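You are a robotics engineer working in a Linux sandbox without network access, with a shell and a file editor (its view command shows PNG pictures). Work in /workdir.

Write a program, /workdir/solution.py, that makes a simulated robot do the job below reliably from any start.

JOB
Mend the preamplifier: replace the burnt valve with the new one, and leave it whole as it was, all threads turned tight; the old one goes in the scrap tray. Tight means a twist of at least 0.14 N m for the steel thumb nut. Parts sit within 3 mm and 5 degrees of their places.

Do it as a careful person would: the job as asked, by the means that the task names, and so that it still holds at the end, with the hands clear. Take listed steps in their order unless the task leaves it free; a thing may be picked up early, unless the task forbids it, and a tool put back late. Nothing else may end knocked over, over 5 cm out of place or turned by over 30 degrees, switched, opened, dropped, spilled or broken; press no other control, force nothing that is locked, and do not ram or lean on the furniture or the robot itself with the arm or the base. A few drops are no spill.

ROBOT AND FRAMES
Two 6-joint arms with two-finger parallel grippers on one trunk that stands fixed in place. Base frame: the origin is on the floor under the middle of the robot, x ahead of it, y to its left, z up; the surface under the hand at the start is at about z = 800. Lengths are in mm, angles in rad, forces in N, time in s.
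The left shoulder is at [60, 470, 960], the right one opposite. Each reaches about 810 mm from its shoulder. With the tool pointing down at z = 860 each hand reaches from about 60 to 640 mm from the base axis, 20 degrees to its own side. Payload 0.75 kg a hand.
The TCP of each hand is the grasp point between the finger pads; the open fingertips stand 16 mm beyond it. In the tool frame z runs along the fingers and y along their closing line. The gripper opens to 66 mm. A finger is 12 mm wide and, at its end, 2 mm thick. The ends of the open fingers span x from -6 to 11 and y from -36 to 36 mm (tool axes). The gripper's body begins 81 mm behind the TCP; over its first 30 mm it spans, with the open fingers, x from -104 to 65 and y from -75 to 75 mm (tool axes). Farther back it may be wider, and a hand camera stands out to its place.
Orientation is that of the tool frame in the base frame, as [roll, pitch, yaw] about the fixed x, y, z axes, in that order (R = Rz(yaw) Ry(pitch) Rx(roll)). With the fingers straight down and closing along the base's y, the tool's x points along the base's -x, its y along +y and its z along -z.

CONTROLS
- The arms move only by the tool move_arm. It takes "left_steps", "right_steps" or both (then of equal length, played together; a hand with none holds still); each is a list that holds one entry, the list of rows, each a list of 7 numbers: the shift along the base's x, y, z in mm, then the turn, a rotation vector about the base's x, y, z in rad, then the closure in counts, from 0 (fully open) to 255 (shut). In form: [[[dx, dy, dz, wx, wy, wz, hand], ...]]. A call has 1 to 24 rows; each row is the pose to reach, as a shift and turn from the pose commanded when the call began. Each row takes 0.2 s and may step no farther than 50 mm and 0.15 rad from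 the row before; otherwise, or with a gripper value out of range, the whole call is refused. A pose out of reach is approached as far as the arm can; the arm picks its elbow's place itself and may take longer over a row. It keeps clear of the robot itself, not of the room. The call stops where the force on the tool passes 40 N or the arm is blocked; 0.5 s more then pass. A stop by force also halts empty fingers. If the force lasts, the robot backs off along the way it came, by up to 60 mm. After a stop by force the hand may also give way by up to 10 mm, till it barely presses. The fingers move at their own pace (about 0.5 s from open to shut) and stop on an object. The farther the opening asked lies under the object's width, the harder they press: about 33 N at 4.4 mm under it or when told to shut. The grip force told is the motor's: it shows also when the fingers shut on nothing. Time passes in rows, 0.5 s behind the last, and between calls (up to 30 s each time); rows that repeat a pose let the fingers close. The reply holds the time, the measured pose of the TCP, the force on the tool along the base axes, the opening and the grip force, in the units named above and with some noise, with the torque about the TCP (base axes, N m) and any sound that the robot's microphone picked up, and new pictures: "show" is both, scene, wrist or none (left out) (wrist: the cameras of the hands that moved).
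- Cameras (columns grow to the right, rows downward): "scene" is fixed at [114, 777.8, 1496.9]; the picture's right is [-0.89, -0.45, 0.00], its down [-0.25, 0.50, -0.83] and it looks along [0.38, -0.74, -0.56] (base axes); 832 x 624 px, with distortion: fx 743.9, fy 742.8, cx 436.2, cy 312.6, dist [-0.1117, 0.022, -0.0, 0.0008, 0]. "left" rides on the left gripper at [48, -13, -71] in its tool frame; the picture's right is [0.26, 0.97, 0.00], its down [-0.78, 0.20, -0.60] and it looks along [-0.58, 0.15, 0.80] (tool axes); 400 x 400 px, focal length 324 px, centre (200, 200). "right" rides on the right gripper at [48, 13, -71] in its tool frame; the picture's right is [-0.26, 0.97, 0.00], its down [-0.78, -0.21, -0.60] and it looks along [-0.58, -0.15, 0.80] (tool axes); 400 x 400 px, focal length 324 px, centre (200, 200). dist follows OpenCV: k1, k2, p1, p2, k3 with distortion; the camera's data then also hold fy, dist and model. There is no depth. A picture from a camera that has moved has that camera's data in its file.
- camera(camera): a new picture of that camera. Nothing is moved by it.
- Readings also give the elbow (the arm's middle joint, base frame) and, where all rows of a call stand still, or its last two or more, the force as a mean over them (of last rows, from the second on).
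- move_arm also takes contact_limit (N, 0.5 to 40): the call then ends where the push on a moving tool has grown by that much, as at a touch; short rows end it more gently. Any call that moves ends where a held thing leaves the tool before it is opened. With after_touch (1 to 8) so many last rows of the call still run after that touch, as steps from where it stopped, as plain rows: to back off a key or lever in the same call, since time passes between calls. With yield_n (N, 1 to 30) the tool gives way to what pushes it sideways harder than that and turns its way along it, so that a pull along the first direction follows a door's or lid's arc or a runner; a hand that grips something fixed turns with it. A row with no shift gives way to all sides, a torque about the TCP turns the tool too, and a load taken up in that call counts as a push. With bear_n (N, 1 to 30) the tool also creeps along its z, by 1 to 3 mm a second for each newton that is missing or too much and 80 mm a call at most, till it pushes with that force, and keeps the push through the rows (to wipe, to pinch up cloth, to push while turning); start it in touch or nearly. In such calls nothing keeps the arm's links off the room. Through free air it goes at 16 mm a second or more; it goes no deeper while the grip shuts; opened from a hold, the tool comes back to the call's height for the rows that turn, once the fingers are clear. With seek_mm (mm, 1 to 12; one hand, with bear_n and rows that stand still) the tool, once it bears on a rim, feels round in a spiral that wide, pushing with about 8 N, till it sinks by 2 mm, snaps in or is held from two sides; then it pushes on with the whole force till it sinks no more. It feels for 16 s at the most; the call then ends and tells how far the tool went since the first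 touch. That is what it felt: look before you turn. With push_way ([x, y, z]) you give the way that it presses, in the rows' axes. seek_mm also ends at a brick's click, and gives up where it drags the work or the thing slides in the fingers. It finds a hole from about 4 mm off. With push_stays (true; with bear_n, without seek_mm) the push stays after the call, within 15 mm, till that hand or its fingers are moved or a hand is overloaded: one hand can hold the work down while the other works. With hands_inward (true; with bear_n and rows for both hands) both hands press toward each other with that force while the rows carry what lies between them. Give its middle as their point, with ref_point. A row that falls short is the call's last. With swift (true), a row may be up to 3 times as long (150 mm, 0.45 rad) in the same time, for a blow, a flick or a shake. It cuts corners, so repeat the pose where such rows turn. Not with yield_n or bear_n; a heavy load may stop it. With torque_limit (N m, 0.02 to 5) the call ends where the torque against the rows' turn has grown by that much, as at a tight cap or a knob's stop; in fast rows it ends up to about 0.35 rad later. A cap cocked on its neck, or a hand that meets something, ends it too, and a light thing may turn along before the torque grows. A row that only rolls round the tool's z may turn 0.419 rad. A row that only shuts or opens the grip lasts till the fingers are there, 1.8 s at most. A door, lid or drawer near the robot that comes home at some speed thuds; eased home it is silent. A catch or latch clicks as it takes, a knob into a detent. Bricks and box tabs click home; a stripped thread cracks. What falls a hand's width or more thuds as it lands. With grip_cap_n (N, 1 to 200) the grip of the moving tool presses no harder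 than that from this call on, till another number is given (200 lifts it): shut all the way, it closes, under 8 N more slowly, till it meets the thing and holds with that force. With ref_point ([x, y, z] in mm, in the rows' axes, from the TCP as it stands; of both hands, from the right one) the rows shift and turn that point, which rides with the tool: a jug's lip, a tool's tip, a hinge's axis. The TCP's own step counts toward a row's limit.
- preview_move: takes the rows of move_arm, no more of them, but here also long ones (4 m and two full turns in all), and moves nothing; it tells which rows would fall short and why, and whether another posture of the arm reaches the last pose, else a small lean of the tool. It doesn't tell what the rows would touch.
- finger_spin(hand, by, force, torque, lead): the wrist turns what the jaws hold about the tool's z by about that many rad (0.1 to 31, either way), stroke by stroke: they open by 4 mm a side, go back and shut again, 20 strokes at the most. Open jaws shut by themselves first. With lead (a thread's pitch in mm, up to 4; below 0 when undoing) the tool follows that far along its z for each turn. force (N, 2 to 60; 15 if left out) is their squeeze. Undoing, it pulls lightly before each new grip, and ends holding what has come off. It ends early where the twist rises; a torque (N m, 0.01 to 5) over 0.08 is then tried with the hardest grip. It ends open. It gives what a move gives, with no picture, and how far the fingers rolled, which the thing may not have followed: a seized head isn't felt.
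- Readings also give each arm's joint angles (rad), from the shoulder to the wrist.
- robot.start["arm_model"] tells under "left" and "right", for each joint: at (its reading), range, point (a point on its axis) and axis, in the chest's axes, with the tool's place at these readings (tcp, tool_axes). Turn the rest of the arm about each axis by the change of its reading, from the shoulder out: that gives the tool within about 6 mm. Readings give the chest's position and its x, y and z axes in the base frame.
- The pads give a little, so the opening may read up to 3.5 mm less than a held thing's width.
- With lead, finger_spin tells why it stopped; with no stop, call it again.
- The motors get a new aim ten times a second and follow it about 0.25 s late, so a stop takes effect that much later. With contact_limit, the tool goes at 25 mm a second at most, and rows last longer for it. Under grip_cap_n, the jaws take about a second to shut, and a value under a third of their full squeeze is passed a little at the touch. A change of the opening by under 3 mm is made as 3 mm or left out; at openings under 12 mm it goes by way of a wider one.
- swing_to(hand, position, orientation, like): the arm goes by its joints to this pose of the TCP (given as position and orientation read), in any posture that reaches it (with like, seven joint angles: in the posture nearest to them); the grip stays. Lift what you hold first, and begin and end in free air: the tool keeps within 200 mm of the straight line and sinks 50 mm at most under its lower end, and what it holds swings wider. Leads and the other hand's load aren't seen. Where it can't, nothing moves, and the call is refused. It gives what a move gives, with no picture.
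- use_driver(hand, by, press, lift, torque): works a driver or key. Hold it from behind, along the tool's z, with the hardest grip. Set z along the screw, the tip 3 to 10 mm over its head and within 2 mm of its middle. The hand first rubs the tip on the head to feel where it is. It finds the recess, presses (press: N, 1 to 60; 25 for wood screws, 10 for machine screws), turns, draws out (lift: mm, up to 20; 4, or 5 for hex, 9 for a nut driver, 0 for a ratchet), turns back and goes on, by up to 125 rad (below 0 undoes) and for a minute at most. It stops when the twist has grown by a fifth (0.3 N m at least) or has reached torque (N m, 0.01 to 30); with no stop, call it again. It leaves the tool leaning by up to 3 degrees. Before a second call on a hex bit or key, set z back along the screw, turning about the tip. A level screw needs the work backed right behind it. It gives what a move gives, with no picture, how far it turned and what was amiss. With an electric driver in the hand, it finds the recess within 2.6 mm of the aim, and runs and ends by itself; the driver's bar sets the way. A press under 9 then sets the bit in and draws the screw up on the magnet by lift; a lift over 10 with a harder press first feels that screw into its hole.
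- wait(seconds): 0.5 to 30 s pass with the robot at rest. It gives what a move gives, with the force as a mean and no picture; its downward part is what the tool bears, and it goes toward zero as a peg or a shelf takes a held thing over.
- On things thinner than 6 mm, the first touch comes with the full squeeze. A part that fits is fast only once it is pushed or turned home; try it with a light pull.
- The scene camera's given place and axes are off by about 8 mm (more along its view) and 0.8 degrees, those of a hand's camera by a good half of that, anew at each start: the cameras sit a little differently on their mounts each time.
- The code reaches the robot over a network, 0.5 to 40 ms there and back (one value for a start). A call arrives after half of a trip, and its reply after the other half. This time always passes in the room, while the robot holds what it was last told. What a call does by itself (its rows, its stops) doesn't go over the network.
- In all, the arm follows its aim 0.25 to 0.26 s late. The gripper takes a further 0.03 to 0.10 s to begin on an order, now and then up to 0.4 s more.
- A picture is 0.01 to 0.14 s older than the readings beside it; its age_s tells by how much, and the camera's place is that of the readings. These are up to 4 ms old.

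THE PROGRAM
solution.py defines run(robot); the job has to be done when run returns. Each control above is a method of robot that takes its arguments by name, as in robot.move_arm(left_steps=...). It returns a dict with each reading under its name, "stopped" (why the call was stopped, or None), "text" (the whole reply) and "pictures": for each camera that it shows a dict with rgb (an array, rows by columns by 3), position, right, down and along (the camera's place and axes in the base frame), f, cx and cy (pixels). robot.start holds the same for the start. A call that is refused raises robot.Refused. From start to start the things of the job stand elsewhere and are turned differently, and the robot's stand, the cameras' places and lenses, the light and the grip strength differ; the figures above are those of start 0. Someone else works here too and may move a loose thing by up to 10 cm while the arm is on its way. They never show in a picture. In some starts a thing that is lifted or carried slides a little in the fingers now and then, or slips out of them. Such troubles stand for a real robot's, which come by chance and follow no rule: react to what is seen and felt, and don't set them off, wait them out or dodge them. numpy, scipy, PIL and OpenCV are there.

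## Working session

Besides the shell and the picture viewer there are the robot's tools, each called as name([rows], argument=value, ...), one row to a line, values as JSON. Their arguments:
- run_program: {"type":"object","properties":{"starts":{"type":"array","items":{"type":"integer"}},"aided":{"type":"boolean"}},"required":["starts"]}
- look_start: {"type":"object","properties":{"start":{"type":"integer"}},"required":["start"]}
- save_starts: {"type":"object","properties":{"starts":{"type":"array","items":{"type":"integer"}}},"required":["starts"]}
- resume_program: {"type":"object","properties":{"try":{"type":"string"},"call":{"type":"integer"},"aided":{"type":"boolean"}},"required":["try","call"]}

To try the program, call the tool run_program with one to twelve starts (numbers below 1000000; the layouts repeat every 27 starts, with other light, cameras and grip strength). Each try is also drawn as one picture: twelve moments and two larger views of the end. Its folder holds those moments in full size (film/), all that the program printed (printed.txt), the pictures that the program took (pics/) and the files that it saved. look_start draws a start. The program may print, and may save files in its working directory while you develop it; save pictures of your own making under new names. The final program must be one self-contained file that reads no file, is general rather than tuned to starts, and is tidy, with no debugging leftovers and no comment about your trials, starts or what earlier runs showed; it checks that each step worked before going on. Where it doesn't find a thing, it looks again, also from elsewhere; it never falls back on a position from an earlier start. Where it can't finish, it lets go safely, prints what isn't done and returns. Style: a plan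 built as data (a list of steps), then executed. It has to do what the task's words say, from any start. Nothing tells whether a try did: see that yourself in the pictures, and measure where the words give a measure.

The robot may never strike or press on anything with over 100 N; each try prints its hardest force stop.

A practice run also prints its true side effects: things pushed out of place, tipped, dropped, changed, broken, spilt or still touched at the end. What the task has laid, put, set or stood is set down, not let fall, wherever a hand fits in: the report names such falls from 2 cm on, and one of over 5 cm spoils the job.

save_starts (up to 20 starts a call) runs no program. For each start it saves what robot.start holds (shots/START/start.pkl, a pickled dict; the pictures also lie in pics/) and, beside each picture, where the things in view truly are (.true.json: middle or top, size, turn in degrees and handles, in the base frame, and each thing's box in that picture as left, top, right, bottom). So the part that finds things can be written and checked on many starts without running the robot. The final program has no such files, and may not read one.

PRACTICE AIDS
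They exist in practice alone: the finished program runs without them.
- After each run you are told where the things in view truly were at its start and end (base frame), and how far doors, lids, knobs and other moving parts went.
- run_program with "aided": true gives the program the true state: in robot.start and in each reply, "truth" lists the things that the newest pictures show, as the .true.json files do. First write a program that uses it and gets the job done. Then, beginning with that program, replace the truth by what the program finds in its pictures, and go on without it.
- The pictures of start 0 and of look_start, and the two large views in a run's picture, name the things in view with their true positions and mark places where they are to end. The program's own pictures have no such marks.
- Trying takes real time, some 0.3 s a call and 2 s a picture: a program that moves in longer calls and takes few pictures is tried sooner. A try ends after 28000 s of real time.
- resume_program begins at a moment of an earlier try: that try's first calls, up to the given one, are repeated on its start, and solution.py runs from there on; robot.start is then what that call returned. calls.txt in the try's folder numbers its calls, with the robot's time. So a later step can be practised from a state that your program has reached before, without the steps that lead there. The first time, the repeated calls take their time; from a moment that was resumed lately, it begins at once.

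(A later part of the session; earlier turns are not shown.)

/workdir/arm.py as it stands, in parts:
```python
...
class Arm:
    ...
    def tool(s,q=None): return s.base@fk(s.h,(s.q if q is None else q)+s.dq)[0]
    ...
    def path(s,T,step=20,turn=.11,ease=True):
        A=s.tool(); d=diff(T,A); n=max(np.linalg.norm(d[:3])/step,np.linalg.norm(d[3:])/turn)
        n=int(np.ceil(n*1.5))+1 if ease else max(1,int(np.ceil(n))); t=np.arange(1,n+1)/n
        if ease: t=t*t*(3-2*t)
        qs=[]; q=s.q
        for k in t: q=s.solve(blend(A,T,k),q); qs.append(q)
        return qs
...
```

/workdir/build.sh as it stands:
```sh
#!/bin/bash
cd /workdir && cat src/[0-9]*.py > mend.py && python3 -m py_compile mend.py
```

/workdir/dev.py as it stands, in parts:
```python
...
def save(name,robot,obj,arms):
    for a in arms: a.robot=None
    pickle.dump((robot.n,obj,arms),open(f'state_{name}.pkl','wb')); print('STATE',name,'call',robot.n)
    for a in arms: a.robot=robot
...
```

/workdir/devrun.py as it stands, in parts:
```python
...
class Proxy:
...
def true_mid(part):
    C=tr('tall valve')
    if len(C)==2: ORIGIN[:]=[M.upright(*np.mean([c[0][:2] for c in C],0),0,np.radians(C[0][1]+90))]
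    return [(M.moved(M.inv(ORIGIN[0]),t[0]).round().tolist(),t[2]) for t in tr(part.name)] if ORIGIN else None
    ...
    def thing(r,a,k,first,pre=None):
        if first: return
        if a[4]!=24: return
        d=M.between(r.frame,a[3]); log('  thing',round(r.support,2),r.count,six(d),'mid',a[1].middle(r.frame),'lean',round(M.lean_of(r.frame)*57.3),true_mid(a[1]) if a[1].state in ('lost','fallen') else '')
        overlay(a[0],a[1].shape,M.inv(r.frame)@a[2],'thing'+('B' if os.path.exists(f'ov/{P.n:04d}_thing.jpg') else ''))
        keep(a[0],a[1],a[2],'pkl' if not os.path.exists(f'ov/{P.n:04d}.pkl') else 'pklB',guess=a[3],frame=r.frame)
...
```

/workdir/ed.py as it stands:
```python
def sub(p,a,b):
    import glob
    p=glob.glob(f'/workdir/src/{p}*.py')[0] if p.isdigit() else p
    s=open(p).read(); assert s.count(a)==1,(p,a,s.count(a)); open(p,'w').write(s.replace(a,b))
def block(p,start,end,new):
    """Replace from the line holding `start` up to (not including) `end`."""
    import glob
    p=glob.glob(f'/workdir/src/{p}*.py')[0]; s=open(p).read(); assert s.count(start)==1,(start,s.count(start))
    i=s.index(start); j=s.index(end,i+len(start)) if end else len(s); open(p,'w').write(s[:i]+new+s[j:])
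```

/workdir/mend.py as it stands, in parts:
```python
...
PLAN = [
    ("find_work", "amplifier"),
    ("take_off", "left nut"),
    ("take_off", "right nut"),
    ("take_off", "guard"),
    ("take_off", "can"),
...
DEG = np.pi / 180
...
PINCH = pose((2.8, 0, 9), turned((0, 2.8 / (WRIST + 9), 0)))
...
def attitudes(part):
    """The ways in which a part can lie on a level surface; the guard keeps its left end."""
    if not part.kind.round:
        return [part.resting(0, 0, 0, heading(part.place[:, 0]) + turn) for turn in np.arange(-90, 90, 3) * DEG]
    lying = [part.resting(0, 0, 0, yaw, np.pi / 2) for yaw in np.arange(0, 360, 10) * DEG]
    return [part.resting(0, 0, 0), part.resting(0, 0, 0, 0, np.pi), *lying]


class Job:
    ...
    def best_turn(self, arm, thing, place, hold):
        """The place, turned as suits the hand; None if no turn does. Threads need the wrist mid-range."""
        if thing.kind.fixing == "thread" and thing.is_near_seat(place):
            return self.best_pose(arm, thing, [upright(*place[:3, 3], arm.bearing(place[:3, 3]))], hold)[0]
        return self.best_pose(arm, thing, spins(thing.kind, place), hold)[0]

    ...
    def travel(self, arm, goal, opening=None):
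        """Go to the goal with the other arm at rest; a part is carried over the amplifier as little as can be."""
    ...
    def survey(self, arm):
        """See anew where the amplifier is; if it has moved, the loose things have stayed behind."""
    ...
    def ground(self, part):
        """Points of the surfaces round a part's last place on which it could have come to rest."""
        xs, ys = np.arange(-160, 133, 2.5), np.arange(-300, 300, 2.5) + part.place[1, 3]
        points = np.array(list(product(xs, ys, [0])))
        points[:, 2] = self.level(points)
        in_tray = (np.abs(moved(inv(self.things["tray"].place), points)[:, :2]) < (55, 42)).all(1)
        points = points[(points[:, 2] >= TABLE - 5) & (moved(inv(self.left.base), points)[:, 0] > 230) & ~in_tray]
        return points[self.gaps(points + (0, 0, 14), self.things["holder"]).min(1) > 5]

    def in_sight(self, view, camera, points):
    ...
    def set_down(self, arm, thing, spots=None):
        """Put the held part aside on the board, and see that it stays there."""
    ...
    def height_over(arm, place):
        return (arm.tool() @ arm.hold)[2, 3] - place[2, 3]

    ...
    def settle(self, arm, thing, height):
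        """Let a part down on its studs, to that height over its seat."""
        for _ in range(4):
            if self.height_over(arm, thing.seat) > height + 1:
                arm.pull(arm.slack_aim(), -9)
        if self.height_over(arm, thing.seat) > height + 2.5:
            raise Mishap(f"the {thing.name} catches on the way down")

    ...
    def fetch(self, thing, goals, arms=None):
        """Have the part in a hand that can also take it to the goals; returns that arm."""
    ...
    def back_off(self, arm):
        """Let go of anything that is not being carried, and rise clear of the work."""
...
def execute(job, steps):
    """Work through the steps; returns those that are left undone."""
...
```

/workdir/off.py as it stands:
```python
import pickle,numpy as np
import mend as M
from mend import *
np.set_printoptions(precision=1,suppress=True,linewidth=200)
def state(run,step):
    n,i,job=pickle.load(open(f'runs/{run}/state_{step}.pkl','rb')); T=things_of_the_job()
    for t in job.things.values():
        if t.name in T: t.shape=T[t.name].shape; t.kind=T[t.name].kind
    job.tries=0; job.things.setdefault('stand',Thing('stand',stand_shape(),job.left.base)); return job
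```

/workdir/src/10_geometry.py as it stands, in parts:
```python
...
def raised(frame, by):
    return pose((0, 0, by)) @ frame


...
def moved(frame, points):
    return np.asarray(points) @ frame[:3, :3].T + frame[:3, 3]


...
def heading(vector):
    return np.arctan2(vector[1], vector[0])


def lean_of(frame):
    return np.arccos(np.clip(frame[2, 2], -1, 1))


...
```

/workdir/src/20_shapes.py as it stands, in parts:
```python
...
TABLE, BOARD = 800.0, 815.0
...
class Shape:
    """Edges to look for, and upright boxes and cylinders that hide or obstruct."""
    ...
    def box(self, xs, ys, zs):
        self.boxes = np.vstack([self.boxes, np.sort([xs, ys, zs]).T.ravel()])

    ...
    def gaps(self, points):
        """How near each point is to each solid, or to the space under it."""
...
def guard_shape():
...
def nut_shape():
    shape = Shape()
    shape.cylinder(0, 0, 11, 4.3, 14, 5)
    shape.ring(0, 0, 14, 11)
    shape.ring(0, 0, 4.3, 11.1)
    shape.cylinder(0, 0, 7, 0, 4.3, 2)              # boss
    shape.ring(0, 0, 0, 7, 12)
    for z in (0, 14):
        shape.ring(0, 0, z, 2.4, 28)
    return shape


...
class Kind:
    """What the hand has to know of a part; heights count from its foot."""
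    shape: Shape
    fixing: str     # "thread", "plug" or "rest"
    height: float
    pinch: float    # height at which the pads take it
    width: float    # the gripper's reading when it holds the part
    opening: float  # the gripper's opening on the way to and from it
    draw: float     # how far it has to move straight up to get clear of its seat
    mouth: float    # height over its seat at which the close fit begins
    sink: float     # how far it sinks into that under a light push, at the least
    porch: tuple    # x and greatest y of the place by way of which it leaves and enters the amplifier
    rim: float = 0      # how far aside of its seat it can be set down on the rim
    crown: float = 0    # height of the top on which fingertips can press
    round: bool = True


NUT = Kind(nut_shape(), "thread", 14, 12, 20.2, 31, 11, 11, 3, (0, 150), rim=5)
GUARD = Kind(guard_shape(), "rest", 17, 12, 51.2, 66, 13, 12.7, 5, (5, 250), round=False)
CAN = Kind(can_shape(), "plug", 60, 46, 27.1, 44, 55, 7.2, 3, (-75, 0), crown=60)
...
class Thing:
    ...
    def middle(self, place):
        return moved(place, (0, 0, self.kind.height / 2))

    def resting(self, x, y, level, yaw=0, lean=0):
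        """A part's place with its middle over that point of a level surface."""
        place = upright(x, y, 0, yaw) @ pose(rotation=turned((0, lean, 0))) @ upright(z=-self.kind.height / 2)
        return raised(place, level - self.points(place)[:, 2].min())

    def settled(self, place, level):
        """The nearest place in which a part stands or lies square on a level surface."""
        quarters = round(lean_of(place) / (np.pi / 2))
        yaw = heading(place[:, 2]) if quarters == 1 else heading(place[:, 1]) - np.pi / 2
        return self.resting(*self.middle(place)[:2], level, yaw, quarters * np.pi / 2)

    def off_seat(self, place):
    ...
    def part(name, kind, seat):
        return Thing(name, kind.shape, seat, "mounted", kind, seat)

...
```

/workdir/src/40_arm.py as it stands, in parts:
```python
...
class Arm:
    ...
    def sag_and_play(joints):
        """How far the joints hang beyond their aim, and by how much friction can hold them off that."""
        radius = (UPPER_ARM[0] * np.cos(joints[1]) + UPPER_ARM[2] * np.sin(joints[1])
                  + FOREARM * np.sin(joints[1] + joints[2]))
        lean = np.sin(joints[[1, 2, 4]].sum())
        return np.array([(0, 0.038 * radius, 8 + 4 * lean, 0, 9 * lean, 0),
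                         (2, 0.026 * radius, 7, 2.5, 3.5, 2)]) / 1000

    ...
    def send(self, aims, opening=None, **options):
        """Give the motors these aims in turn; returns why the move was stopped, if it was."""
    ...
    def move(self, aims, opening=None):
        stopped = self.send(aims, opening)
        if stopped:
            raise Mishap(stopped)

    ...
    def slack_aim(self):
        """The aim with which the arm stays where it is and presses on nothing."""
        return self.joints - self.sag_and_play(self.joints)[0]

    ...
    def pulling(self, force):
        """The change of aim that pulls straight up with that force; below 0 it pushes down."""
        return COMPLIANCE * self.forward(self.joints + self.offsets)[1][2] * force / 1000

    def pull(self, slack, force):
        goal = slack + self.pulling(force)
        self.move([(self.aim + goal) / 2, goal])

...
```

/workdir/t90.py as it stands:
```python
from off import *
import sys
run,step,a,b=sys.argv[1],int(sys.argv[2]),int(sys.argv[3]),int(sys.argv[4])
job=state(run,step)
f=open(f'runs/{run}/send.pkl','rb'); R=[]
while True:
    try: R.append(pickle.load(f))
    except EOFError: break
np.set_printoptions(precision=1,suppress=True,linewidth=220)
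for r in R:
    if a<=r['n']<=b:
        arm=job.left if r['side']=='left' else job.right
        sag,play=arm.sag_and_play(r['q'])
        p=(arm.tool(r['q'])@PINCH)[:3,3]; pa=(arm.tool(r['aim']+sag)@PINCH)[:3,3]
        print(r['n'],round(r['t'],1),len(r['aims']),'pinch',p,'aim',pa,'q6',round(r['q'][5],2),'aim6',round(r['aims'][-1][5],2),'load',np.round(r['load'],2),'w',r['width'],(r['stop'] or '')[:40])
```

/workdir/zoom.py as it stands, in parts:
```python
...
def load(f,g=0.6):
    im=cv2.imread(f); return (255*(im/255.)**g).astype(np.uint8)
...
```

```bash
cd /workdir; ls -lat | head -20; cat solution.py | head; ls -la runs | tail -30; ls runs/060_start100 runs/059_start56 runs/059_start58; sed -n 25,45p src/10_geometry.py; diff src_059/50_job.py src/50_job.py | head -40
```

```text
total 1092
drwxr-xr-x  12 agent agent   4096 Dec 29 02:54 .
drwxr-xr-x   2 agent agent   4096 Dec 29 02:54 __pycache__
drwxr-xr-x   2 agent agent   4096 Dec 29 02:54 src_059
drwxr-xr-x   2 agent agent   4096 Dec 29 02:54 src
drwxr-xr-x 107 agent agent   4096 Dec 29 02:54 runs
drwxr-xr-x   2 agent agent   4096 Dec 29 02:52 v
drwxr-xr-x   2 agent agent   4096 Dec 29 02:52 src_043
drwxr-xr-x   2 agent agent   4096 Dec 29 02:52 src_before_search
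drwxr-xr-x  29 agent agent   4096 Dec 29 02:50 shots
drwxr-xr-x  22 root  root    4096 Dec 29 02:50 ..
drwxr-xr-x   2 agent agent   4096 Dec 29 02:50 pics
drwxr-xr-x   3 agent agent   4096 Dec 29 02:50 start0
-rw-r--r--   1 agent agent    201 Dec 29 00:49 solution.py
-rw-r--r--   1 agent agent  94829 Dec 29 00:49 mend.py
-rw-r--r--   1 agent agent  11226 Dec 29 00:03 devrun.py
-rw-r--r--   1 agent agent   1321 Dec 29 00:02 rep.py
-rw-r--r--   1 agent agent    109 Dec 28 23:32 dev_solution.py
-rw-r--r--   1 agent agent   1046 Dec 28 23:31 o2.txt
-rw-r--r--   1 agent agent    674 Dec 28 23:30 o1.txt
import sys; sys.path.insert(0,'/workdir')
def run(robot):
    import devrun,fuzz2,mend
    devrun.run(robot,attempts=3,script=fuzz2.make(mend.PLAN[:3],['left nut','right nut']*3,[('put_on','guard')]))
drwxr-xr-x   3 agent agent 4096 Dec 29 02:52 056_start0
drwxr-xr-x   3 agent agent 4096 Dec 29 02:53 057_start55
drwxr-xr-x   3 agent agent 4096 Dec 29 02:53 057_start57
drwxr-xr-x   3 agent agent 4096 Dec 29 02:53 057_start60
drwxr-xr-x   3 agent agent 4096 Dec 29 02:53 057_start67
drwxr-xr-x   3 agent agent 4096 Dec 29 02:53 057_start73
drwxr-xr-x   3 agent agent 4096 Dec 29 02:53 057_start78
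drwxr-xr-x   3 agent agent 4096 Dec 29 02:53 058_start55
drwxr-xr-x   3 agent agent 4096 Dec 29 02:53 058_start67
drwxr-xr-x   3 agent agent 4096 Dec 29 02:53 058_start73
drwxr-xr-x   3 agent agent 4096 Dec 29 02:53 059_start56
drwxr-xr-x   3 agent agent 4096 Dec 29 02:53 059_start58
drwxr-xr-x   3 agent agent 4096 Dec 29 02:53 059_start59
drwxr-xr-x   3 agent agent 4096 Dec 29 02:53 059_start62
drwxr-xr-x   3 agent agent 4096 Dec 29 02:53 059_start64
drwxr-xr-x   3 agent agent 4096 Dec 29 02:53 059_start65
drwxr-xr-x   3 agent agent 4096 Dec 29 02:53 059_start69
drwxr-xr-x   3 agent agent 4096 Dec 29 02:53 059_start71
drwxr-xr-x   3 agent agent 4096 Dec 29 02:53 059_start72
drwxr-xr-x   3 agent agent 4096 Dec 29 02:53 059_start75
drwxr-xr-x   3 agent agent 4096 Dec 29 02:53 059_start76
drwxr-xr-x   3 agent agent 4096 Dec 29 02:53 059_start79
drwxr-xr-x   3 agent agent 4096 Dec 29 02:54 060_start100
drwxr-xr-x   3 agent agent 4096 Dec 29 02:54 060_start101
drwxr-xr-x   3 agent agent 4096 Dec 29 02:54 060_start102
drwxr-xr-x   3 agent agent 4096 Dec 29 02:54 060_start103
drwxr-xr-x   3 agent agent 4096 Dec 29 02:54 060_start104
drwxr-xr-x   3 agent agent 4096 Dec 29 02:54 060_start105
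drwxr-xr-x   3 agent agent 4096 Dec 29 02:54 060_start106
drwxr-xr-x   3 agent agent 4096 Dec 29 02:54 060_start107
runs/059_start56:
calls.txt
film.png
follow.pkl
ov
printed.txt
send.pkl
solution.py
state_0.pkl
state_1.pkl
trace.txt

runs/059_start58:
calls.txt
film.png
follow.pkl
ov
printed.txt
send.pkl
solution.py
state_0.pkl
state_1.pkl
state_10.pkl
state_11.pkl
state_2.pkl
state_3.pkl
state_4.pkl
state_5.pkl
state_6.pkl
state_7.pkl
state_8.pkl
state_9.pkl
state_99.pkl
trace.txt

runs/060_start100:
ov
    ("put_on", "can"),
    ("put_on", "guard"),
    ("put_on", "left nut"),
    ("put_on", "right nut"),
    ("inspect", "amplifier"),
]
# A nut that has fallen where it cannot be seen or reached is fetched with the guard off.
DETOURS = {
    ("take_off", "left nut"): [("take_off", "right nut"), ("take_off", "guard")],
    ("take_off", "right nut"): [("take_off", "guard")],
    ("put_on", "left nut"): [("take_off", "guard"), ("take_off", "left nut"), ("put_on", "guard")],
    ("put_on", "right nut"): [("take_off", "left nut"), ("take_off", "guard"), ("take_off", "right nut"),
                              ("put_on", "guard"), ("put_on", "left nut")],
}
ATTEMPTS = 6
DEG = np.pi / 180
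YAWS = np.arange(-180, 180, 15) * DEG


class Mishap(Exception):
    """A step did not work out; it is begun anew from what can be seen."""diff: src_059/50_job.py: No such file or directory
```

```bash
cd /workdir; sleep 60; ls src_059 src fuzz2.py t90.py; ls runs/060_start106 | head; ls runs/060_start106/ov | wc -l; du -sh runs; ls runs/059_start56/ov | wc -l
```

```text
src:
10_geometry.py
20_shapes.py
30_vision.py
40_arm.py
50_job.py

src_059:
ov
0
2.2G	runs
92ls: cannot access 'fuzz2.py': No such file or directory
ls: cannot access 't90.py': No such file or directory
```

```bash
cd /workdir; cp src/*.py src_059/; grep -n "pulling(2)" src/50_job.py; sed -n '/STEP 6/,/STEP 7/p' runs/059_start64/trace.txt | grep -E 'hover|touch|MISHAP|settle|enter|slide|release|sight|shut' | cut -c1-150 | head -50
```

```text
430:        stopped = arm.roll(angle - arm.sign * arm.joints[5], NUT.opening, arm.slack_aim() + arm.pulling(2))
 307   491   shut new valve left pinch [ -76.  -210.7  843. ] yaw -59 tilt 10 [  6.2 -14.    2.6] 19.1 
 311   499   sight left 0.81 91 [ 0.6  0.7 -0.1  0.   0.   0.1] at [ -2.   -0.8 931.3]
 311   499   slide 0.45 [-1.   0.1  0.9 -0.   1.   0. ] err (array([ 0.5, -0.5,  0.3]), 1)
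 313   500   sight left 0.82 76 [ 0.3  0.3 -0.  -0.   0.   0.1] at [  0.8  -2.3 915.7]
 313   500   slide 0.48 [-0.2  0.  -0.1 -0.   0.3  0. ] err (array([ 0.6, -0.4, -1. ]), 1)
 314   502   hover new valve left pinch [  2.7  -0.  898.1] yaw -90 tilt 11 [ 2.5 -1.6  3.5] 19.1 
 317   505   touch 0.7 [ 0.4  0.   0.7 -0.3  0.5  0. ] seat [ 5.  -0.4]
 325   514   touch 0.0 [ 0.5  0.5  0.   0.1  0.6 -0.5] seat [ 0.5 -0.5]
 332   523   touch -0.2 [ 0.6 -0.3 -0.2 -0.1  0.  -0.3] seat [0.1 0.1]
 337   529   touch -0.0 [ 0.   0.1 -0.  -0.2  0.5 -0.6] seat [-0.6 -0.1]
 341   533   touch -0.1 [ 0.6  1.  -0.1 -0.2  0.4 -0.1] seat [ 1.7 -1.6]
 346   539   touch -0.1 [-0.6 -0.2 -0.1 -0.4  0.5 -0.3] seat [-0.4  2.5]
 355   550   touch -0.1 [ 0.4 -1.6 -0.1 -0.6  0.2 -1. ] seat [-2.2 -2.2]
 359   554   touch -0.3 [ 0.3 -0.2 -0.3 -0.2  0.1 -0.6] seat [0.9 0.3]
 363   559   touch -0.2 [ 0.5  0.1 -0.2 -0.4  0.7 -0.2] seat [-1.   0.7]
 372   569   touch -0.3 [-0.5 -1.2 -0.3 -0.3  0.4 -1.4] seat [-0.7 -2. ]
 380   579   touch -0.7 [-0.3  0.7 -0.7 -0.5  0.9  0.4] seat [1.3 2.9]
 386   586   touch 0.0 [ 0.1  0.   0.  -0.2 -0.1  0.1] seat [-1.4 -1.3]
 393   594   touch -0.3 [-0.1  0.4 -0.3 -0.2  0.4  0.3] seat [ 2.  -0.9]
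 402   604   touch -0.2 [ 1.6 -0.2 -0.2 -0.5  0.5  0. ] seat [-1.1  1.2]
 407   610   touch -0.3 [-0.4  0.2 -0.3  0.   0.2 -0.9] seat [-0.2 -3. ]
 414   618   touch -1.6 [-0.8  0.1 -1.6 -0.4  0.9 -0.3] seat [1.6 2.8]
 414   618   enter new valve left pinch [  1.7   2.6 890.4] yaw -90 tilt 10 [-0.1  0.6 10.2] 19.1 
 423   627   release new valve left pinch [  0.1   5.6 935.3] yaw -91 tilt 9 [ 0.9 -0.4 -7.9] 29.9 
```

```bash
cd /workdir; python3 - <<'E'
from ed import *
# stable leans per kind
sub('20','''    crown: float = 0    # height of the top on which fingertips can press
''','''    crown: float = 0    # height of the top on which fingertips can press
    leans: tuple = (0, 90, 180)     # at which it can come to rest, in degrees
''')
sub('20','''(0, 150), rim=5)
GUARD = Kind(guard_shape(), "rest", 17, 12, 51.2, 66, 13, 12.7, 5, (5, 250), round=False)''','''(0, 150), rim=5, leans=(0, 47, 90, 180))
GUARD = Kind(guard_shape(), "rest", 17, 12, 51.2, 66, 13, 12.7, 4, (5, 250), leans=(0,), round=False)''')
sub('20','''        """The nearest place in which a part stands or lies square on a level surface."""
        quarters = round(lean_of(place) / (np.pi / 2))
        yaw = heading(place[:, 2]) if quarters == 1 else heading(place[:, 1]) - np.pi / 2
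        return self.resting(*self.middle(place)[:2], level, yaw, quarters * np.pi / 2)
''','''        """The nearest place in which a part can rest on a level surface."""
        lean = min(self.kind.leans, key=lambda lean: abs(lean * DEG - lean_of(place)))
        yaw = heading(place[:, 2]) if lean % 180 else heading(place[:, 1]) - np.pi / 2
        return self.resting(*self.middle(place)[:2], level, yaw, lean * DEG)
''')
sub('20','''    shape = Shape()
    for side in (-1, 1):
        shape.box((52 * side''','''    shape = Shape()
    shape.box((-55, 55), (-42.5, 42.5), (0, 3))
    for side in (-1, 1):
        shape.box((52 * side''')
sub('50','''    lying = [part.resting(0, 0, 0, yaw, np.pi / 2) for yaw in np.arange(0, 360, 10) * DEG]
    return [part.resting(0, 0, 0), part.resting(0, 0, 0, 0, np.pi), *lying]
''','''    return [part.resting(0, 0, 0, yaw * DEG, lean * DEG)
            for lean in part.kind.leans for yaw in range(0, 360 if lean % 180 else 1, 10)]
''')
sub('50','''        in_tray = (np.abs(moved(inv(self.things["tray"].place), points)[:, :2]) < (55, 42)).all(1)
        points = points[(points[:, 2] >= TABLE - 5) & (moved(inv(self.left.base), points)[:, 0] > 230) & ~in_tray]
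        return points[self.gaps(points + (0, 0, 14), self.things["holder"]).min(1) > 5]
''','''        points = points[(points[:, 2] >= TABLE - 5) & (moved(inv(self.left.base), points)[:, 0] > 230)]
        return points[self.gaps(points + (0, 0, 14), self.things["holder"]).min(1) > 5]
''')
sub('50','''        """Let a part down on its studs, to that height over its seat."""
        for _ in range(4):
            if self.height_over(arm, thing.seat) > height + 1:
                arm.pull(arm.slack_aim(), -9)
''','''        """Let a part down on its studs, to that height over its seat; a wiggle frees it where it catches."""
        for wiggle in np.array([0, 1.5, -3, 4, -5, 2.5, 0]) * DEG:
            if self.height_over(arm, thing.seat) > height + 1:
                arm.move(arm.rolling(wiggle, arm.slack_aim() + arm.pulling(-9), DEG) * 2)
''')
E
grep -n "def roll" -A12 src/40_arm.py; grep -n "def tops" -A6 src/20_shapes.py
```

```text
306:    def roll(self, angle, opening, aim=None, pace=0.36, **options):
307-        """Turn about the pinch with the wrist alone, anticlockwise from above; may be stopped."""
308-        start, aim = self.forward(self.joints)[0] @ PINCH, self.aim if aim is None else aim
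309-        aims = [aim] if opening != self.opening else []
310-        for part in np.linspace(0, 1, int(abs(angle) / pace) + 2)[1:]:
311-            change = self.inverse(start @ upright(yaw=-angle * part) @ inv(PINCH)) - self.joints
312-            change[5] = (change[5] - self.sign * angle * part + np.pi) % (2 * np.pi) - np.pi + self.sign * angle * part
313-            aims.append(aim + change * (0, 0, 0, 1.3, 1.3, 1))
314-        return self.send(aims, opening, swift=True, **options)
315-
316-    # Looking.
317-
318-    def picture(self, fingers_hidden=True):
100:    def tops(self, points):
101-        """The height of the highest box under each point."""
102-        flat = points[:, None, :2]
103-        over = ((flat > self.boxes[:, :2] - 4) & (flat < self.boxes[:, 3:5] + 4)).all(-1)
104-        return np.where(over, self.boxes[:, 5], -TABLE).max(1, initial=-TABLE)
105-
106-
```

```bash
cd /workdir; python3 - <<'E'
from ed import *
sub('50','''                arm.move(arm.rolling(wiggle, arm.slack_aim() + arm.pulling(-9), DEG) * 2)
''','''                arm.pull(arm.slack_aim() + (0, 0, 0, 0, 0, wiggle), -9)
''')
sub('50','''        points = points[(points[:, 2] >= TABLE - 5) & (moved(inv(self.left.base), points)[:, 0] > 230)]
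''','''        points = points[(points[:, 2] >= TABLE - 5) & (moved(inv(self.left.base), points)[:, 0] > 230)]
        if part.kind.fixing == "plug":      # what lies in the tray is scrap
            points = points[(np.abs(moved(inv(self.things["tray"].place), points)[:, :2]) > (55, 42)).any(1)]
''')
E
cat > t90.py <<'E'
from off import *
import sys
run,step,a,b=sys.argv[1],int(sys.argv[2]),int(sys.argv[3]),int(sys.argv[4])
job=state(run,step)
f=open(f'runs/{run}/send.pkl','rb'); R=[]
while True:
    try: R.append(pickle.load(f))
    except EOFError: break
np.set_printoptions(precision=1,suppress=True,linewidth=220)
for r in R:
    if a<=r['n']<=b:
        arm=job.left if r['side']=='left' else job.right
        sag,play=arm.sag_and_play(r['q'])
        p=(arm.tool(r['q'])@PINCH)[:3,3]; pa=(arm.tool(r['aim']+sag)@PINCH)[:3,3]
        print(r['n'],round(r['t'],1),len(r['aims']),'pinch',p,'aim',pa,'q6',round(r['q'][5],2),'aim6',round(r['aims'][-1][5],2),'load',np.round(r['load'],2),'w',r['width'],(r['stop'] or '')[:40])
E
cat > fuzz2.py <<'E'
import numpy as np, mend as M, devrun as D
def setup(job,first):
    job.step=0
    for i,step in enumerate(first):
        D.save(job,i); D.log('STEP',i,*step)
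        if M.execute(job,[step]): print('SETUP FAILED',step); return False
    return True
def make(first,names,after=(),rows_from=((2,30),(0,20)),salt=0):
    def script(job):
        seed=int(abs(D.P.start['left_position'][0]*1000+D.P.start['right_position'][1]*77))+salt
        rng=np.random.default_rng(seed)
        if not setup(job,first): return
        for k,name in enumerate(names):
            D.save(job,100+k)
            part=job.things[name]; D.log('STEP',100+k,'trial',name); n0=D.P.n; out=rng.random()<.5; rows=None; job.tries=0
            try:
                arm=job.fetch(part,[part.seat]); seat=job.best_turn(arm,part,part.seat,arm.hold); hover=M.raised(seat,part.kind.draw+10)@M.inv(arm.hold)
                drop=[int(rng.integers(*rows_from[out])),255*max(0,1-(arm.width+12)/66)]; rows=drop[0]
                if not out: D.P.drop=drop
                job.travel(arm,hover)
                if out: D.P.drop=drop
                job.set_down(arm,part)
            except M.Mishap: pass
            if D.P.drop or part.state=='loose':
                D.P.drop=None; D.log('RESULT',name,'no drop'); M.execute(job,[('take_off',name)]); continue
            job.back_off(job.busy[0]); job.survey(job.busy[0]); at=part.middle(part.place).round(); true=D.true_mid(part); n0=D.P.n
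            D.save(job,200+k); D.log('STEP',200+k,'lost',name)
            ok=not M.execute(job,[('take_off',name)]); msg=f"{name} {'out' if out else 'in'} {rows} lost at {at} true {true} {'OK' if ok else 'FAILED'} {D.P.n-n0} -> {D.true_mid(part)}"; D.log('RESULT',msg)
            if not ok: return print(msg)
            if M.execute(job,list(after)): return print('AFTER FAILED')
    return script
def cycle(first,steps):
    def script(job):
        if not setup(job,first): return
        for k,step in enumerate(steps):
            D.save(job,100+k); D.log('STEP',100+k,*step)
            if M.execute(job,[step]): return print('FAILED',step)
    return script
E
./build.sh; cat > solution.py <<'E'
import sys; sys.path.insert(0,'/workdir')
def run(robot):
    import devrun,fuzz2,mend
    devrun.run(robot,attempts=3,script=fuzz2.cycle(mend.PLAN[:4],[('put_on','guard'),('take_off','guard')]*5))
E
python3 -c "import mend"
```

```text
(no output)
```

run_program(starts=[108,109,110,111,112,113], aided=true)

```text
start 108: the program ran to its end; ended at 661 s after 459 calls; force stops 0; side effects: none; picture: runs/061_start108/film.png
truly, at the start (base frame, mm): valve guard middle [440.0, 115.0, 933.0], turned -90.0 degrees; tall valve middle [440.0, 165.0, 898.0], turned -90.0 degrees; tall valve middle [440.0, 65.0, 898.0], turned -90.0 degrees; new valve middle [360.0, -95.0, 846.0], turned 90.0 degrees; screening can middle [440.0, 115.0, 891.0], turned -90.0 degrees; steel thumb nut middle [440.0, 205.0, 949.0], turned -90.0 degrees; steel thumb nut middle [440.0, 25.0, 949.0], turned -90.0 degrees; scrap tray top [450.0, -124.0, 819.0], turned 130.0 degrees; scrap tray middle [450.0, -124.0, 828.0], turned 130.0 degrees; lease middle [400.0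, 880.0, 800.0], its own corners [[505.0, 1029.0, 800.0], [295.0, 1029.0, 800.0], [295.0, 732.0, 800.0], [505.0, 732.0, 800.0]], 100% lying open; preamplifier chassis middle [464.0, 115.0, 884.0], turned -90.0 degrees; repair board middle [430.0, 145.0, 813.0], turned -90.0 degrees; receipt middle [570.0, 930.0, 801.0], turned -180.0 degrees
truly, at the end (base frame, mm): valve guard middle [446.0, 365.0, 823.0], turned -90.0 degrees; tall valve middle [442.0, 164.0, 898.0], turned -90.0 degrees; tall valve middle [442.0, 64.0, 898.0], turned -90.0 degrees; new valve middle [360.0, -95.0, 846.0], turned 90.0 degrees; screening can middle [442.0, 114.0, 891.0], turned -90.0 degrees; steel thumb nut middle [383.0, 432.0, 822.0], turned 69.0 degrees; scrap tray top [450.0, -124.0, 819.0], turned 130.0 degrees; repair board middle [430.0, 145.0, 813.0], turned -90.0 degrees; preamplifier leaflet middle [690.0, 281.0, 933.0], turned -88.0 degrees; preamplifier chassis middle [467.0, 114.0, 884.0], turned -90.0 degrees; loan card middle [630.0, 550.0, 801.0], turned -180.0 degrees; map sheet middle [400.0, -580.0, 800.0], its own corners [[505.0, -431.0, 800.0], [295.0, -431.0, 800.0], [295.0, -728.0, 800.0], [505.0, -728.0, 800.0]], 100% lying open; rubber stamp middle [770.0, 560.0, 839.0], turned 90.0 degrees; ink pad middle [670.0, 680.0, 808.0], turned -90.0 degrees
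DONE
calls 459 time 661.0 real 758

start 109: the program ran to its end; ended at 708 s after 479 calls; force stops 0; side effects: none; picture: runs/061_start109/film.png
truly, at the start (base frame, mm): valve guard middle [440.0, 165.0, 933.0], turned -90.0 degrees; tall valve middle [440.0, 215.0, 898.0], turned -90.0 degrees; tall valve middle [440.0, 115.0, 898.0], turned -90.0 degrees; new valve middle [360.0, -45.0, 846.0], turned 90.0 degrees; screening can middle [440.0, 165.0, 891.0], turned -90.0 degrees; steel thumb nut middle [440.0, 255.0, 949.0], turned -90.0 degrees; steel thumb nut middle [440.0, 75.0, 949.0], turned -90.0 degrees; scrap tray top [400.0, -126.0, 819.0], turned -7.0 degrees; preamplifier chassis middle [464.0, 165.0, 884.0], turned -90.0 degrees; scrap tray middle [400.0, -126.0, 828.0], turned -7.0 degrees; repair board middle [430.0, 195.0, 813.0], turned -90.0 degrees
truly, at the end (base frame, mm): valve guard middle [447.0, 413.0, 823.0], turned -90.0 degrees; tall valve middle [440.0, 215.0, 898.0], turned -90.0 degrees; tall valve middle [439.0, 115.0, 898.0], turned -90.0 degrees; new valve middle [360.0, -45.0, 846.0], turned 90.0 degrees; screening can middle [440.0, 165.0, 891.0], turned -90.0 degrees; steel thumb nut middle [382.0, 349.0, 822.0], turned 52.0 degrees; steel thumb nut middle [383.0, 479.0, 822.0], turned -114.0 degrees; scrap tray top [400.0, -126.0, 819.0], turned -7.0 degrees; repair board middle [430.0, 195.0, 813.0], turned -90.0 degrees; preamplifier chassis middle [464.0, 165.0, 884.0], turned -90.0 degrees; preamplifier leaflet middle [695.0, 303.0, 933.0], turned -94.0 degrees; loan card middle [630.0, 600.0, 801.0], turned -180.0 degrees; map sheet middle [400.0, -530.0, 800.0], its own corners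 [[505.0, -381.0, 800.0], [295.0, -381.0, 800.0], [295.0, -678.0, 800.0], [505.0, -678.0, 800.0]], 100% lying open; rubber stamp middle [770.0, 610.0, 839.0], turned 90.0 degrees; ink pad middle [670.0, 730.0, 808.0], turned -90.0 degrees
take_off guard: stopped in row 23 (left hand): the held thing left the tool; the commanded pose is now the measured one
DONE
calls 479 time 708.0 real 815

start 110: the program ran to its end; ended at 865 s after 621 calls; force stops 0; side effects: none; picture: runs/061_start110/film.png
truly, at the start (base frame, mm): valve guard middle [440.0, 165.0, 933.0], turned -90.0 degrees; tall valve middle [440.0, 215.0, 898.0], turned -90.0 degrees; tall valve middle [440.0, 115.0, 898.0], turned -90.0 degrees; new valve middle [360.0, -45.0, 846.0], turned 90.0 degrees; screening can middle [440.0, 165.0, 891.0], turned -90.0 degrees; steel thumb nut middle [440.0, 255.0, 949.0], turned -90.0 degrees; steel thumb nut middle [440.0, 75.0, 949.0], turned -90.0 degrees; scrap tray top [469.0, -42.0, 819.0], turned -40.0 degrees; preamplifier chassis middle [464.0, 165.0, 884.0], turned -90.0 degrees; repair board middle [430.0, 195.0, 813.0], turned -90.0 degrees; scrap tray middle [469.0, -42.0, 828.0], turned -40.0 degrees
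truly, at the end (base frame, mm): valve guard middle [444.0, 414.0, 823.0], turned -89.0 degrees; tall valve middle [439.0, 214.0, 898.0], turned -90.0 degrees; tall valve middle [440.0, 114.0, 898.0], turned -90.0 degrees; new valve middle [360.0, -45.0, 846.0], turned 90.0 degrees; screening can middle [439.0, 164.0, 891.0], turned -90.0 degrees; steel thumb nut middle [382.0, 348.0, 822.0], turned 52.0 degrees; steel thumb nut middle [381.0, 476.0, 822.0], turned 23.0 degrees; scrap tray top [469.0, -42.0, 819.0], turned -40.0 degrees; repair board middle [430.0, 195.0, 813.0], turned -90.0 degrees; preamplifier chassis middle [464.0, 164.0, 884.0], turned -90.0 degrees; preamplifier leaflet middle [695.0, 314.0, 933.0], turned -89.0 degrees; loan card middle [630.0, 600.0, 801.0], turned -180.0 degrees; map sheet middle [400.0, -530.0, 800.0], its own corners [[505.0, -381.0, 800.0], [295.0, -381.0, 800.0], [295.0, -678.0, 800.0], [505.0, -678.0, 800.0]], 100% lying open; rubber stamp middle [770.0, 610.0, 839.0], turned 90.0 degrees; ink pad middle [669.0, 730.0, 808.0], turned -90.0 degrees
put_on guard: the guard catches on the way down
put_on guard: the guard catches on the way down
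put_on guard: the guard catches on the way down
DONE
calls 621 time 864.5 real 1046

start 111: the program ran to its end; ended at 646 s after 453 calls; force stops 0; side effects: none; picture: runs/061_start111/film.png
truly, at the start (base frame, mm): valve guard middle [440.0, 215.0, 933.0], turned -90.0 degrees; tall valve middle [440.0, 265.0, 898.0], turned -90.0 degrees; tall valve middle [440.0, 165.0, 898.0], turned -90.0 degrees; new valve middle [360.0, 5.0, 846.0], turned 90.0 degrees; screening can middle [440.0, 215.0, 891.0], turned -90.0 degrees; steel thumb nut middle [440.0, 305.0, 949.0], turned -90.0 degrees; steel thumb nut middle [440.0, 125.0, 949.0], turned -90.0 degrees; scrap tray top [469.0, -9.0, 819.0], turned -19.0 degrees; preamplifier chassis middle [464.0, 215.0, 884.0], turned -90.0 degrees; repair board middle [430.0, 245.0, 813.0], turned -90.0 degrees; scrap tray middle [469.0, -9.0, 828.0], turned -19.0 degrees
truly, at the end (base frame, mm): valve guard middle [445.0, 462.0, 823.0], turned -89.0 degrees; steel thumb nut middle [382.0, 399.0, 822.0], turned 52.0 degrees; steel thumb nut middle [383.0, 528.0, 822.0], turned 37.0 degrees; repair board middle [430.0, 245.0, 813.0], turned -90.0 degrees; preamplifier chassis middle [465.0, 214.0, 884.0], turned -90.0 degrees; preamplifier leaflet middle [697.0, 364.0, 933.0], turned -89.0 degrees; loan card middle [630.0, 650.0, 801.0], turned -180.0 degrees; map sheet middle [400.0, -480.0, 800.0], its own corners [[505.0, -331.0, 800.0], [295.0, -331.0, 800.0], [295.0, -628.0, 800.0], [505.0, -628.0, 800.0]], 100% lying open; rubber stamp middle [770.0, 660.0, 839.0], turned 90.0 degrees
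DONE
calls 453 time 645.6 real 742

start 112: the program ran to its end; ended at 621 s after 437 calls; force stops 0; side effects: none; picture: runs/061_start112/film.png
truly, at the start (base frame, mm): valve guard middle [440.0, 165.0, 933.0], turned -90.0 degrees; tall valve middle [440.0, 215.0, 898.0], turned -90.0 degrees; tall valve middle [440.0, 115.0, 898.0], turned -90.0 degrees; new valve middle [360.0, -45.0, 846.0], turned 90.0 degrees; screening can middle [440.0, 165.0, 891.0], turned -90.0 degrees; steel thumb nut middle [440.0, 255.0, 949.0], turned -90.0 degrees; steel thumb nut middle [440.0, 75.0, 949.0], turned -90.0 degrees; scrap tray top [461.0, -28.0, 819.0], turned 97.0 degrees; preamplifier chassis middle [464.0, 165.0, 884.0], turned -90.0 degrees; repair board middle [430.0, 195.0, 813.0], turned -90.0 degrees; scrap tray middle [461.0, -28.0, 828.0], turned 97.0 degrees
truly, at the end (base frame, mm): valve guard middle [446.0, 419.0, 823.0], turned -91.0 degrees; tall valve middle [438.0, 218.0, 898.0], turned -91.0 degrees; tall valve middle [435.0, 118.0, 898.0], turned -91.0 degrees; new valve middle [360.0, -45.0, 846.0], turned 90.0 degrees; screening can middle [436.0, 168.0, 891.0], turned -91.0 degrees; steel thumb nut middle [374.0, 352.0, 822.0], turned 37.0 degrees; steel thumb nut middle [375.0, 485.0, 822.0], turned 36.0 degrees; scrap tray top [461.0, -28.0, 819.0], turned 97.0 degrees; repair board middle [430.0, 195.0, 813.0], turned -90.0 degrees; preamplifier leaflet middle [683.0, 330.0, 933.0], turned -90.0 degrees; preamplifier chassis middle [461.0, 167.0, 884.0], turned -91.0 degrees; loan card middle [630.0, 600.0, 801.0], turned -180.0 degrees; map sheet middle [400.0, -530.0, 800.0], its own corners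 [[505.0, -381.0, 800.0], [295.0, -381.0, 800.0], [295.0, -678.0, 800.0], [505.0, -678.0, 800.0]], 100% lying open; ink pad middle [670.0, 730.0, 808.0], turned -90.0 degrees; rubber stamp middle [770.0, 610.0, 839.0], turned 90.0 degrees; scrap tray middle [461.0, -28.0, 828.0], turned 97.0 degrees
DONE
calls 437 time 621.0 real 728

start 113: the program ran to its end; ended at 643 s after 454 calls; force stops 0; side effects: none; picture: runs/061_start113/film.png
truly, at the start (base frame, mm): valve guard middle [390.0, 115.0, 933.0], turned -90.0 degrees; tall valve middle [390.0, 165.0, 898.0], turned -90.0 degrees; tall valve middle [390.0, 65.0, 898.0], turned -90.0 degrees; new valve middle [310.0, -95.0, 846.0], turned 90.0 degrees; screening can middle [390.0, 115.0, 891.0], turned -90.0 degrees; steel thumb nut middle [390.0, 205.0, 949.0], turned -90.0 degrees; steel thumb nut middle [390.0, 25.0, 949.0], turned -90.0 degrees; scrap tray top [410.0, -80.0, 819.0], turned 77.0 degrees; preamplifier chassis middle [414.0, 115.0, 884.0], turned -90.0 degrees; repair board middle [380.0, 145.0, 813.0], turned -90.0 degrees; scrap tray middle [410.0, -80.0, 828.0], turned 77.0 degrees; preamplifier leaflet middle [646.0, 247.0, 933.0], turned -92.0 degrees
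truly, at the end (base frame, mm): valve guard middle [398.0, 365.0, 823.0], turned -89.0 degrees; tall valve middle [391.0, 163.0, 898.0], turned -90.0 degrees; screening can middle [392.0, 113.0, 891.0], turned -90.0 degrees; steel thumb nut middle [335.0, 302.0, 822.0], turned 37.0 degrees; steel thumb nut middle [337.0, 429.0, 822.0], turned -113.0 degrees; repair board middle [380.0, 145.0, 813.0], turned -90.0 degrees; preamplifier chassis middle [416.0, 113.0, 884.0], turned -90.0 degrees; loan card middle [580.0, 550.0, 801.0], turned -180.0 degrees; preamplifier leaflet middle [646.0, 247.0, 933.0], turned -92.0 degrees; map sheet middle [350.0, -580.0, 800.0], its own corners [[455.0, -431.0, 800.0], [245.0, -431.0, 800.0], [245.0, -728.0, 800.0], [455.0, -728.0, 800.0]], 100% lying open; rubber stamp middle [720.0, 560.0, 839.0], turned 90.0 degrees; box tag middle [600.0, -460.0, 800.0], turned -86.0 degrees; scrap tray middle [410.0, -80.0, 828.0], turned 77.0 degrees
DONE
calls 454 time 642.7 real 725
```

```bash
cd /workdir; for s in 108 109 110 111 112 113; do echo == $s; awk '/STEP/{if(n)print line; n=($5=="put_on"); line=$4":"} n&&/ touch /{line=line" "$4} n&&/ pull /&&ent{line=line" w"$7} n&&/ enter /{ent=1;line=line" |"} n&&/ settle /{ent=0;line=line" ok"} n&&/MISHAP/{ent=0;line=line" MISHAP"} END{if(n)print line}' <(sed 's/\[ */[/g' runs/061_start$s/trace.txt); done; python3 rep.py 061 | grep calls
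```

```text
== 108
100: -13.4 | ok
102: -13.8 | ok
104: -13.9 | ok
106: -13.1 | ok
108: -12.9 | ok
== 109
100: -0.2 -14.1 | ok
102: -0.4 -14.3 | ok
104: -14.2 | ok
106: 0.6 -13.3 | ok
108: -0.6 -14.5 | ok
== 110
100: -0.1 -0.1 -0.0 0.1 -6.8 | w943.8] w943.8] w943.8] w943.5] w943.5] w943.5] w943.5] MISHAP -13.8 | ok
102: -0.1 0.1 0.1 -0.2 -13.8 | ok
104: 0.2 0.1 0.2 0.2 -6.6 | w942.7] w942.7] w942.6] w942.4] w942.4] w942.3] w942.3] MISHAP -14.0 | ok
106: 0.4 -6.7 | w942.8] w942.8] w942.8] w942.7] w942.6] w942.6] w942.5] MISHAP -13.5 | ok
108: 0.2 0.1 -0.1 -0.0 -0.2 -0.1 -14.0 | ok
== 111
100: 0.4 -13.2 | ok
102: 0.2 -13.8 | ok
104: -13.1 | ok
106: 0.4 -13.6 | ok
108: -13.5 | ok
== 112
100: -13.6 | ok
102: -13.5 | ok
104: -13.8 | ok
106: -13.7 | ok
108: -13.5 | ok
== 113
100: -13.9 | ok
102: -13.8 | ok
104: -13.9 | ok
106: -13.7 | ok
108: -13.7 | ok
  calls [32, 69, 96, 23, 23, 22, 31, 19, 29, 25, 27, 19, 25, 19]
  calls [29, 69, 68, 20, 35, 20, 33, 20, 29, 20, 30, 52, 33, 21]
  calls [29, 69, 74, 24, 77, 21, 50, 19, 71, 21, 55, 20, 68, 23]
  calls [29, 71, 67, 22, 36, 21, 28, 21, 32, 20, 34, 22, 29, 21]
  calls [29, 70, 78, 23, 25, 24, 28, 21, 27, 20, 26, 20, 25, 21]
  calls [29, 76, 79, 22, 26, 22, 30, 20, 24, 20, 30, 20, 36, 20]
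```

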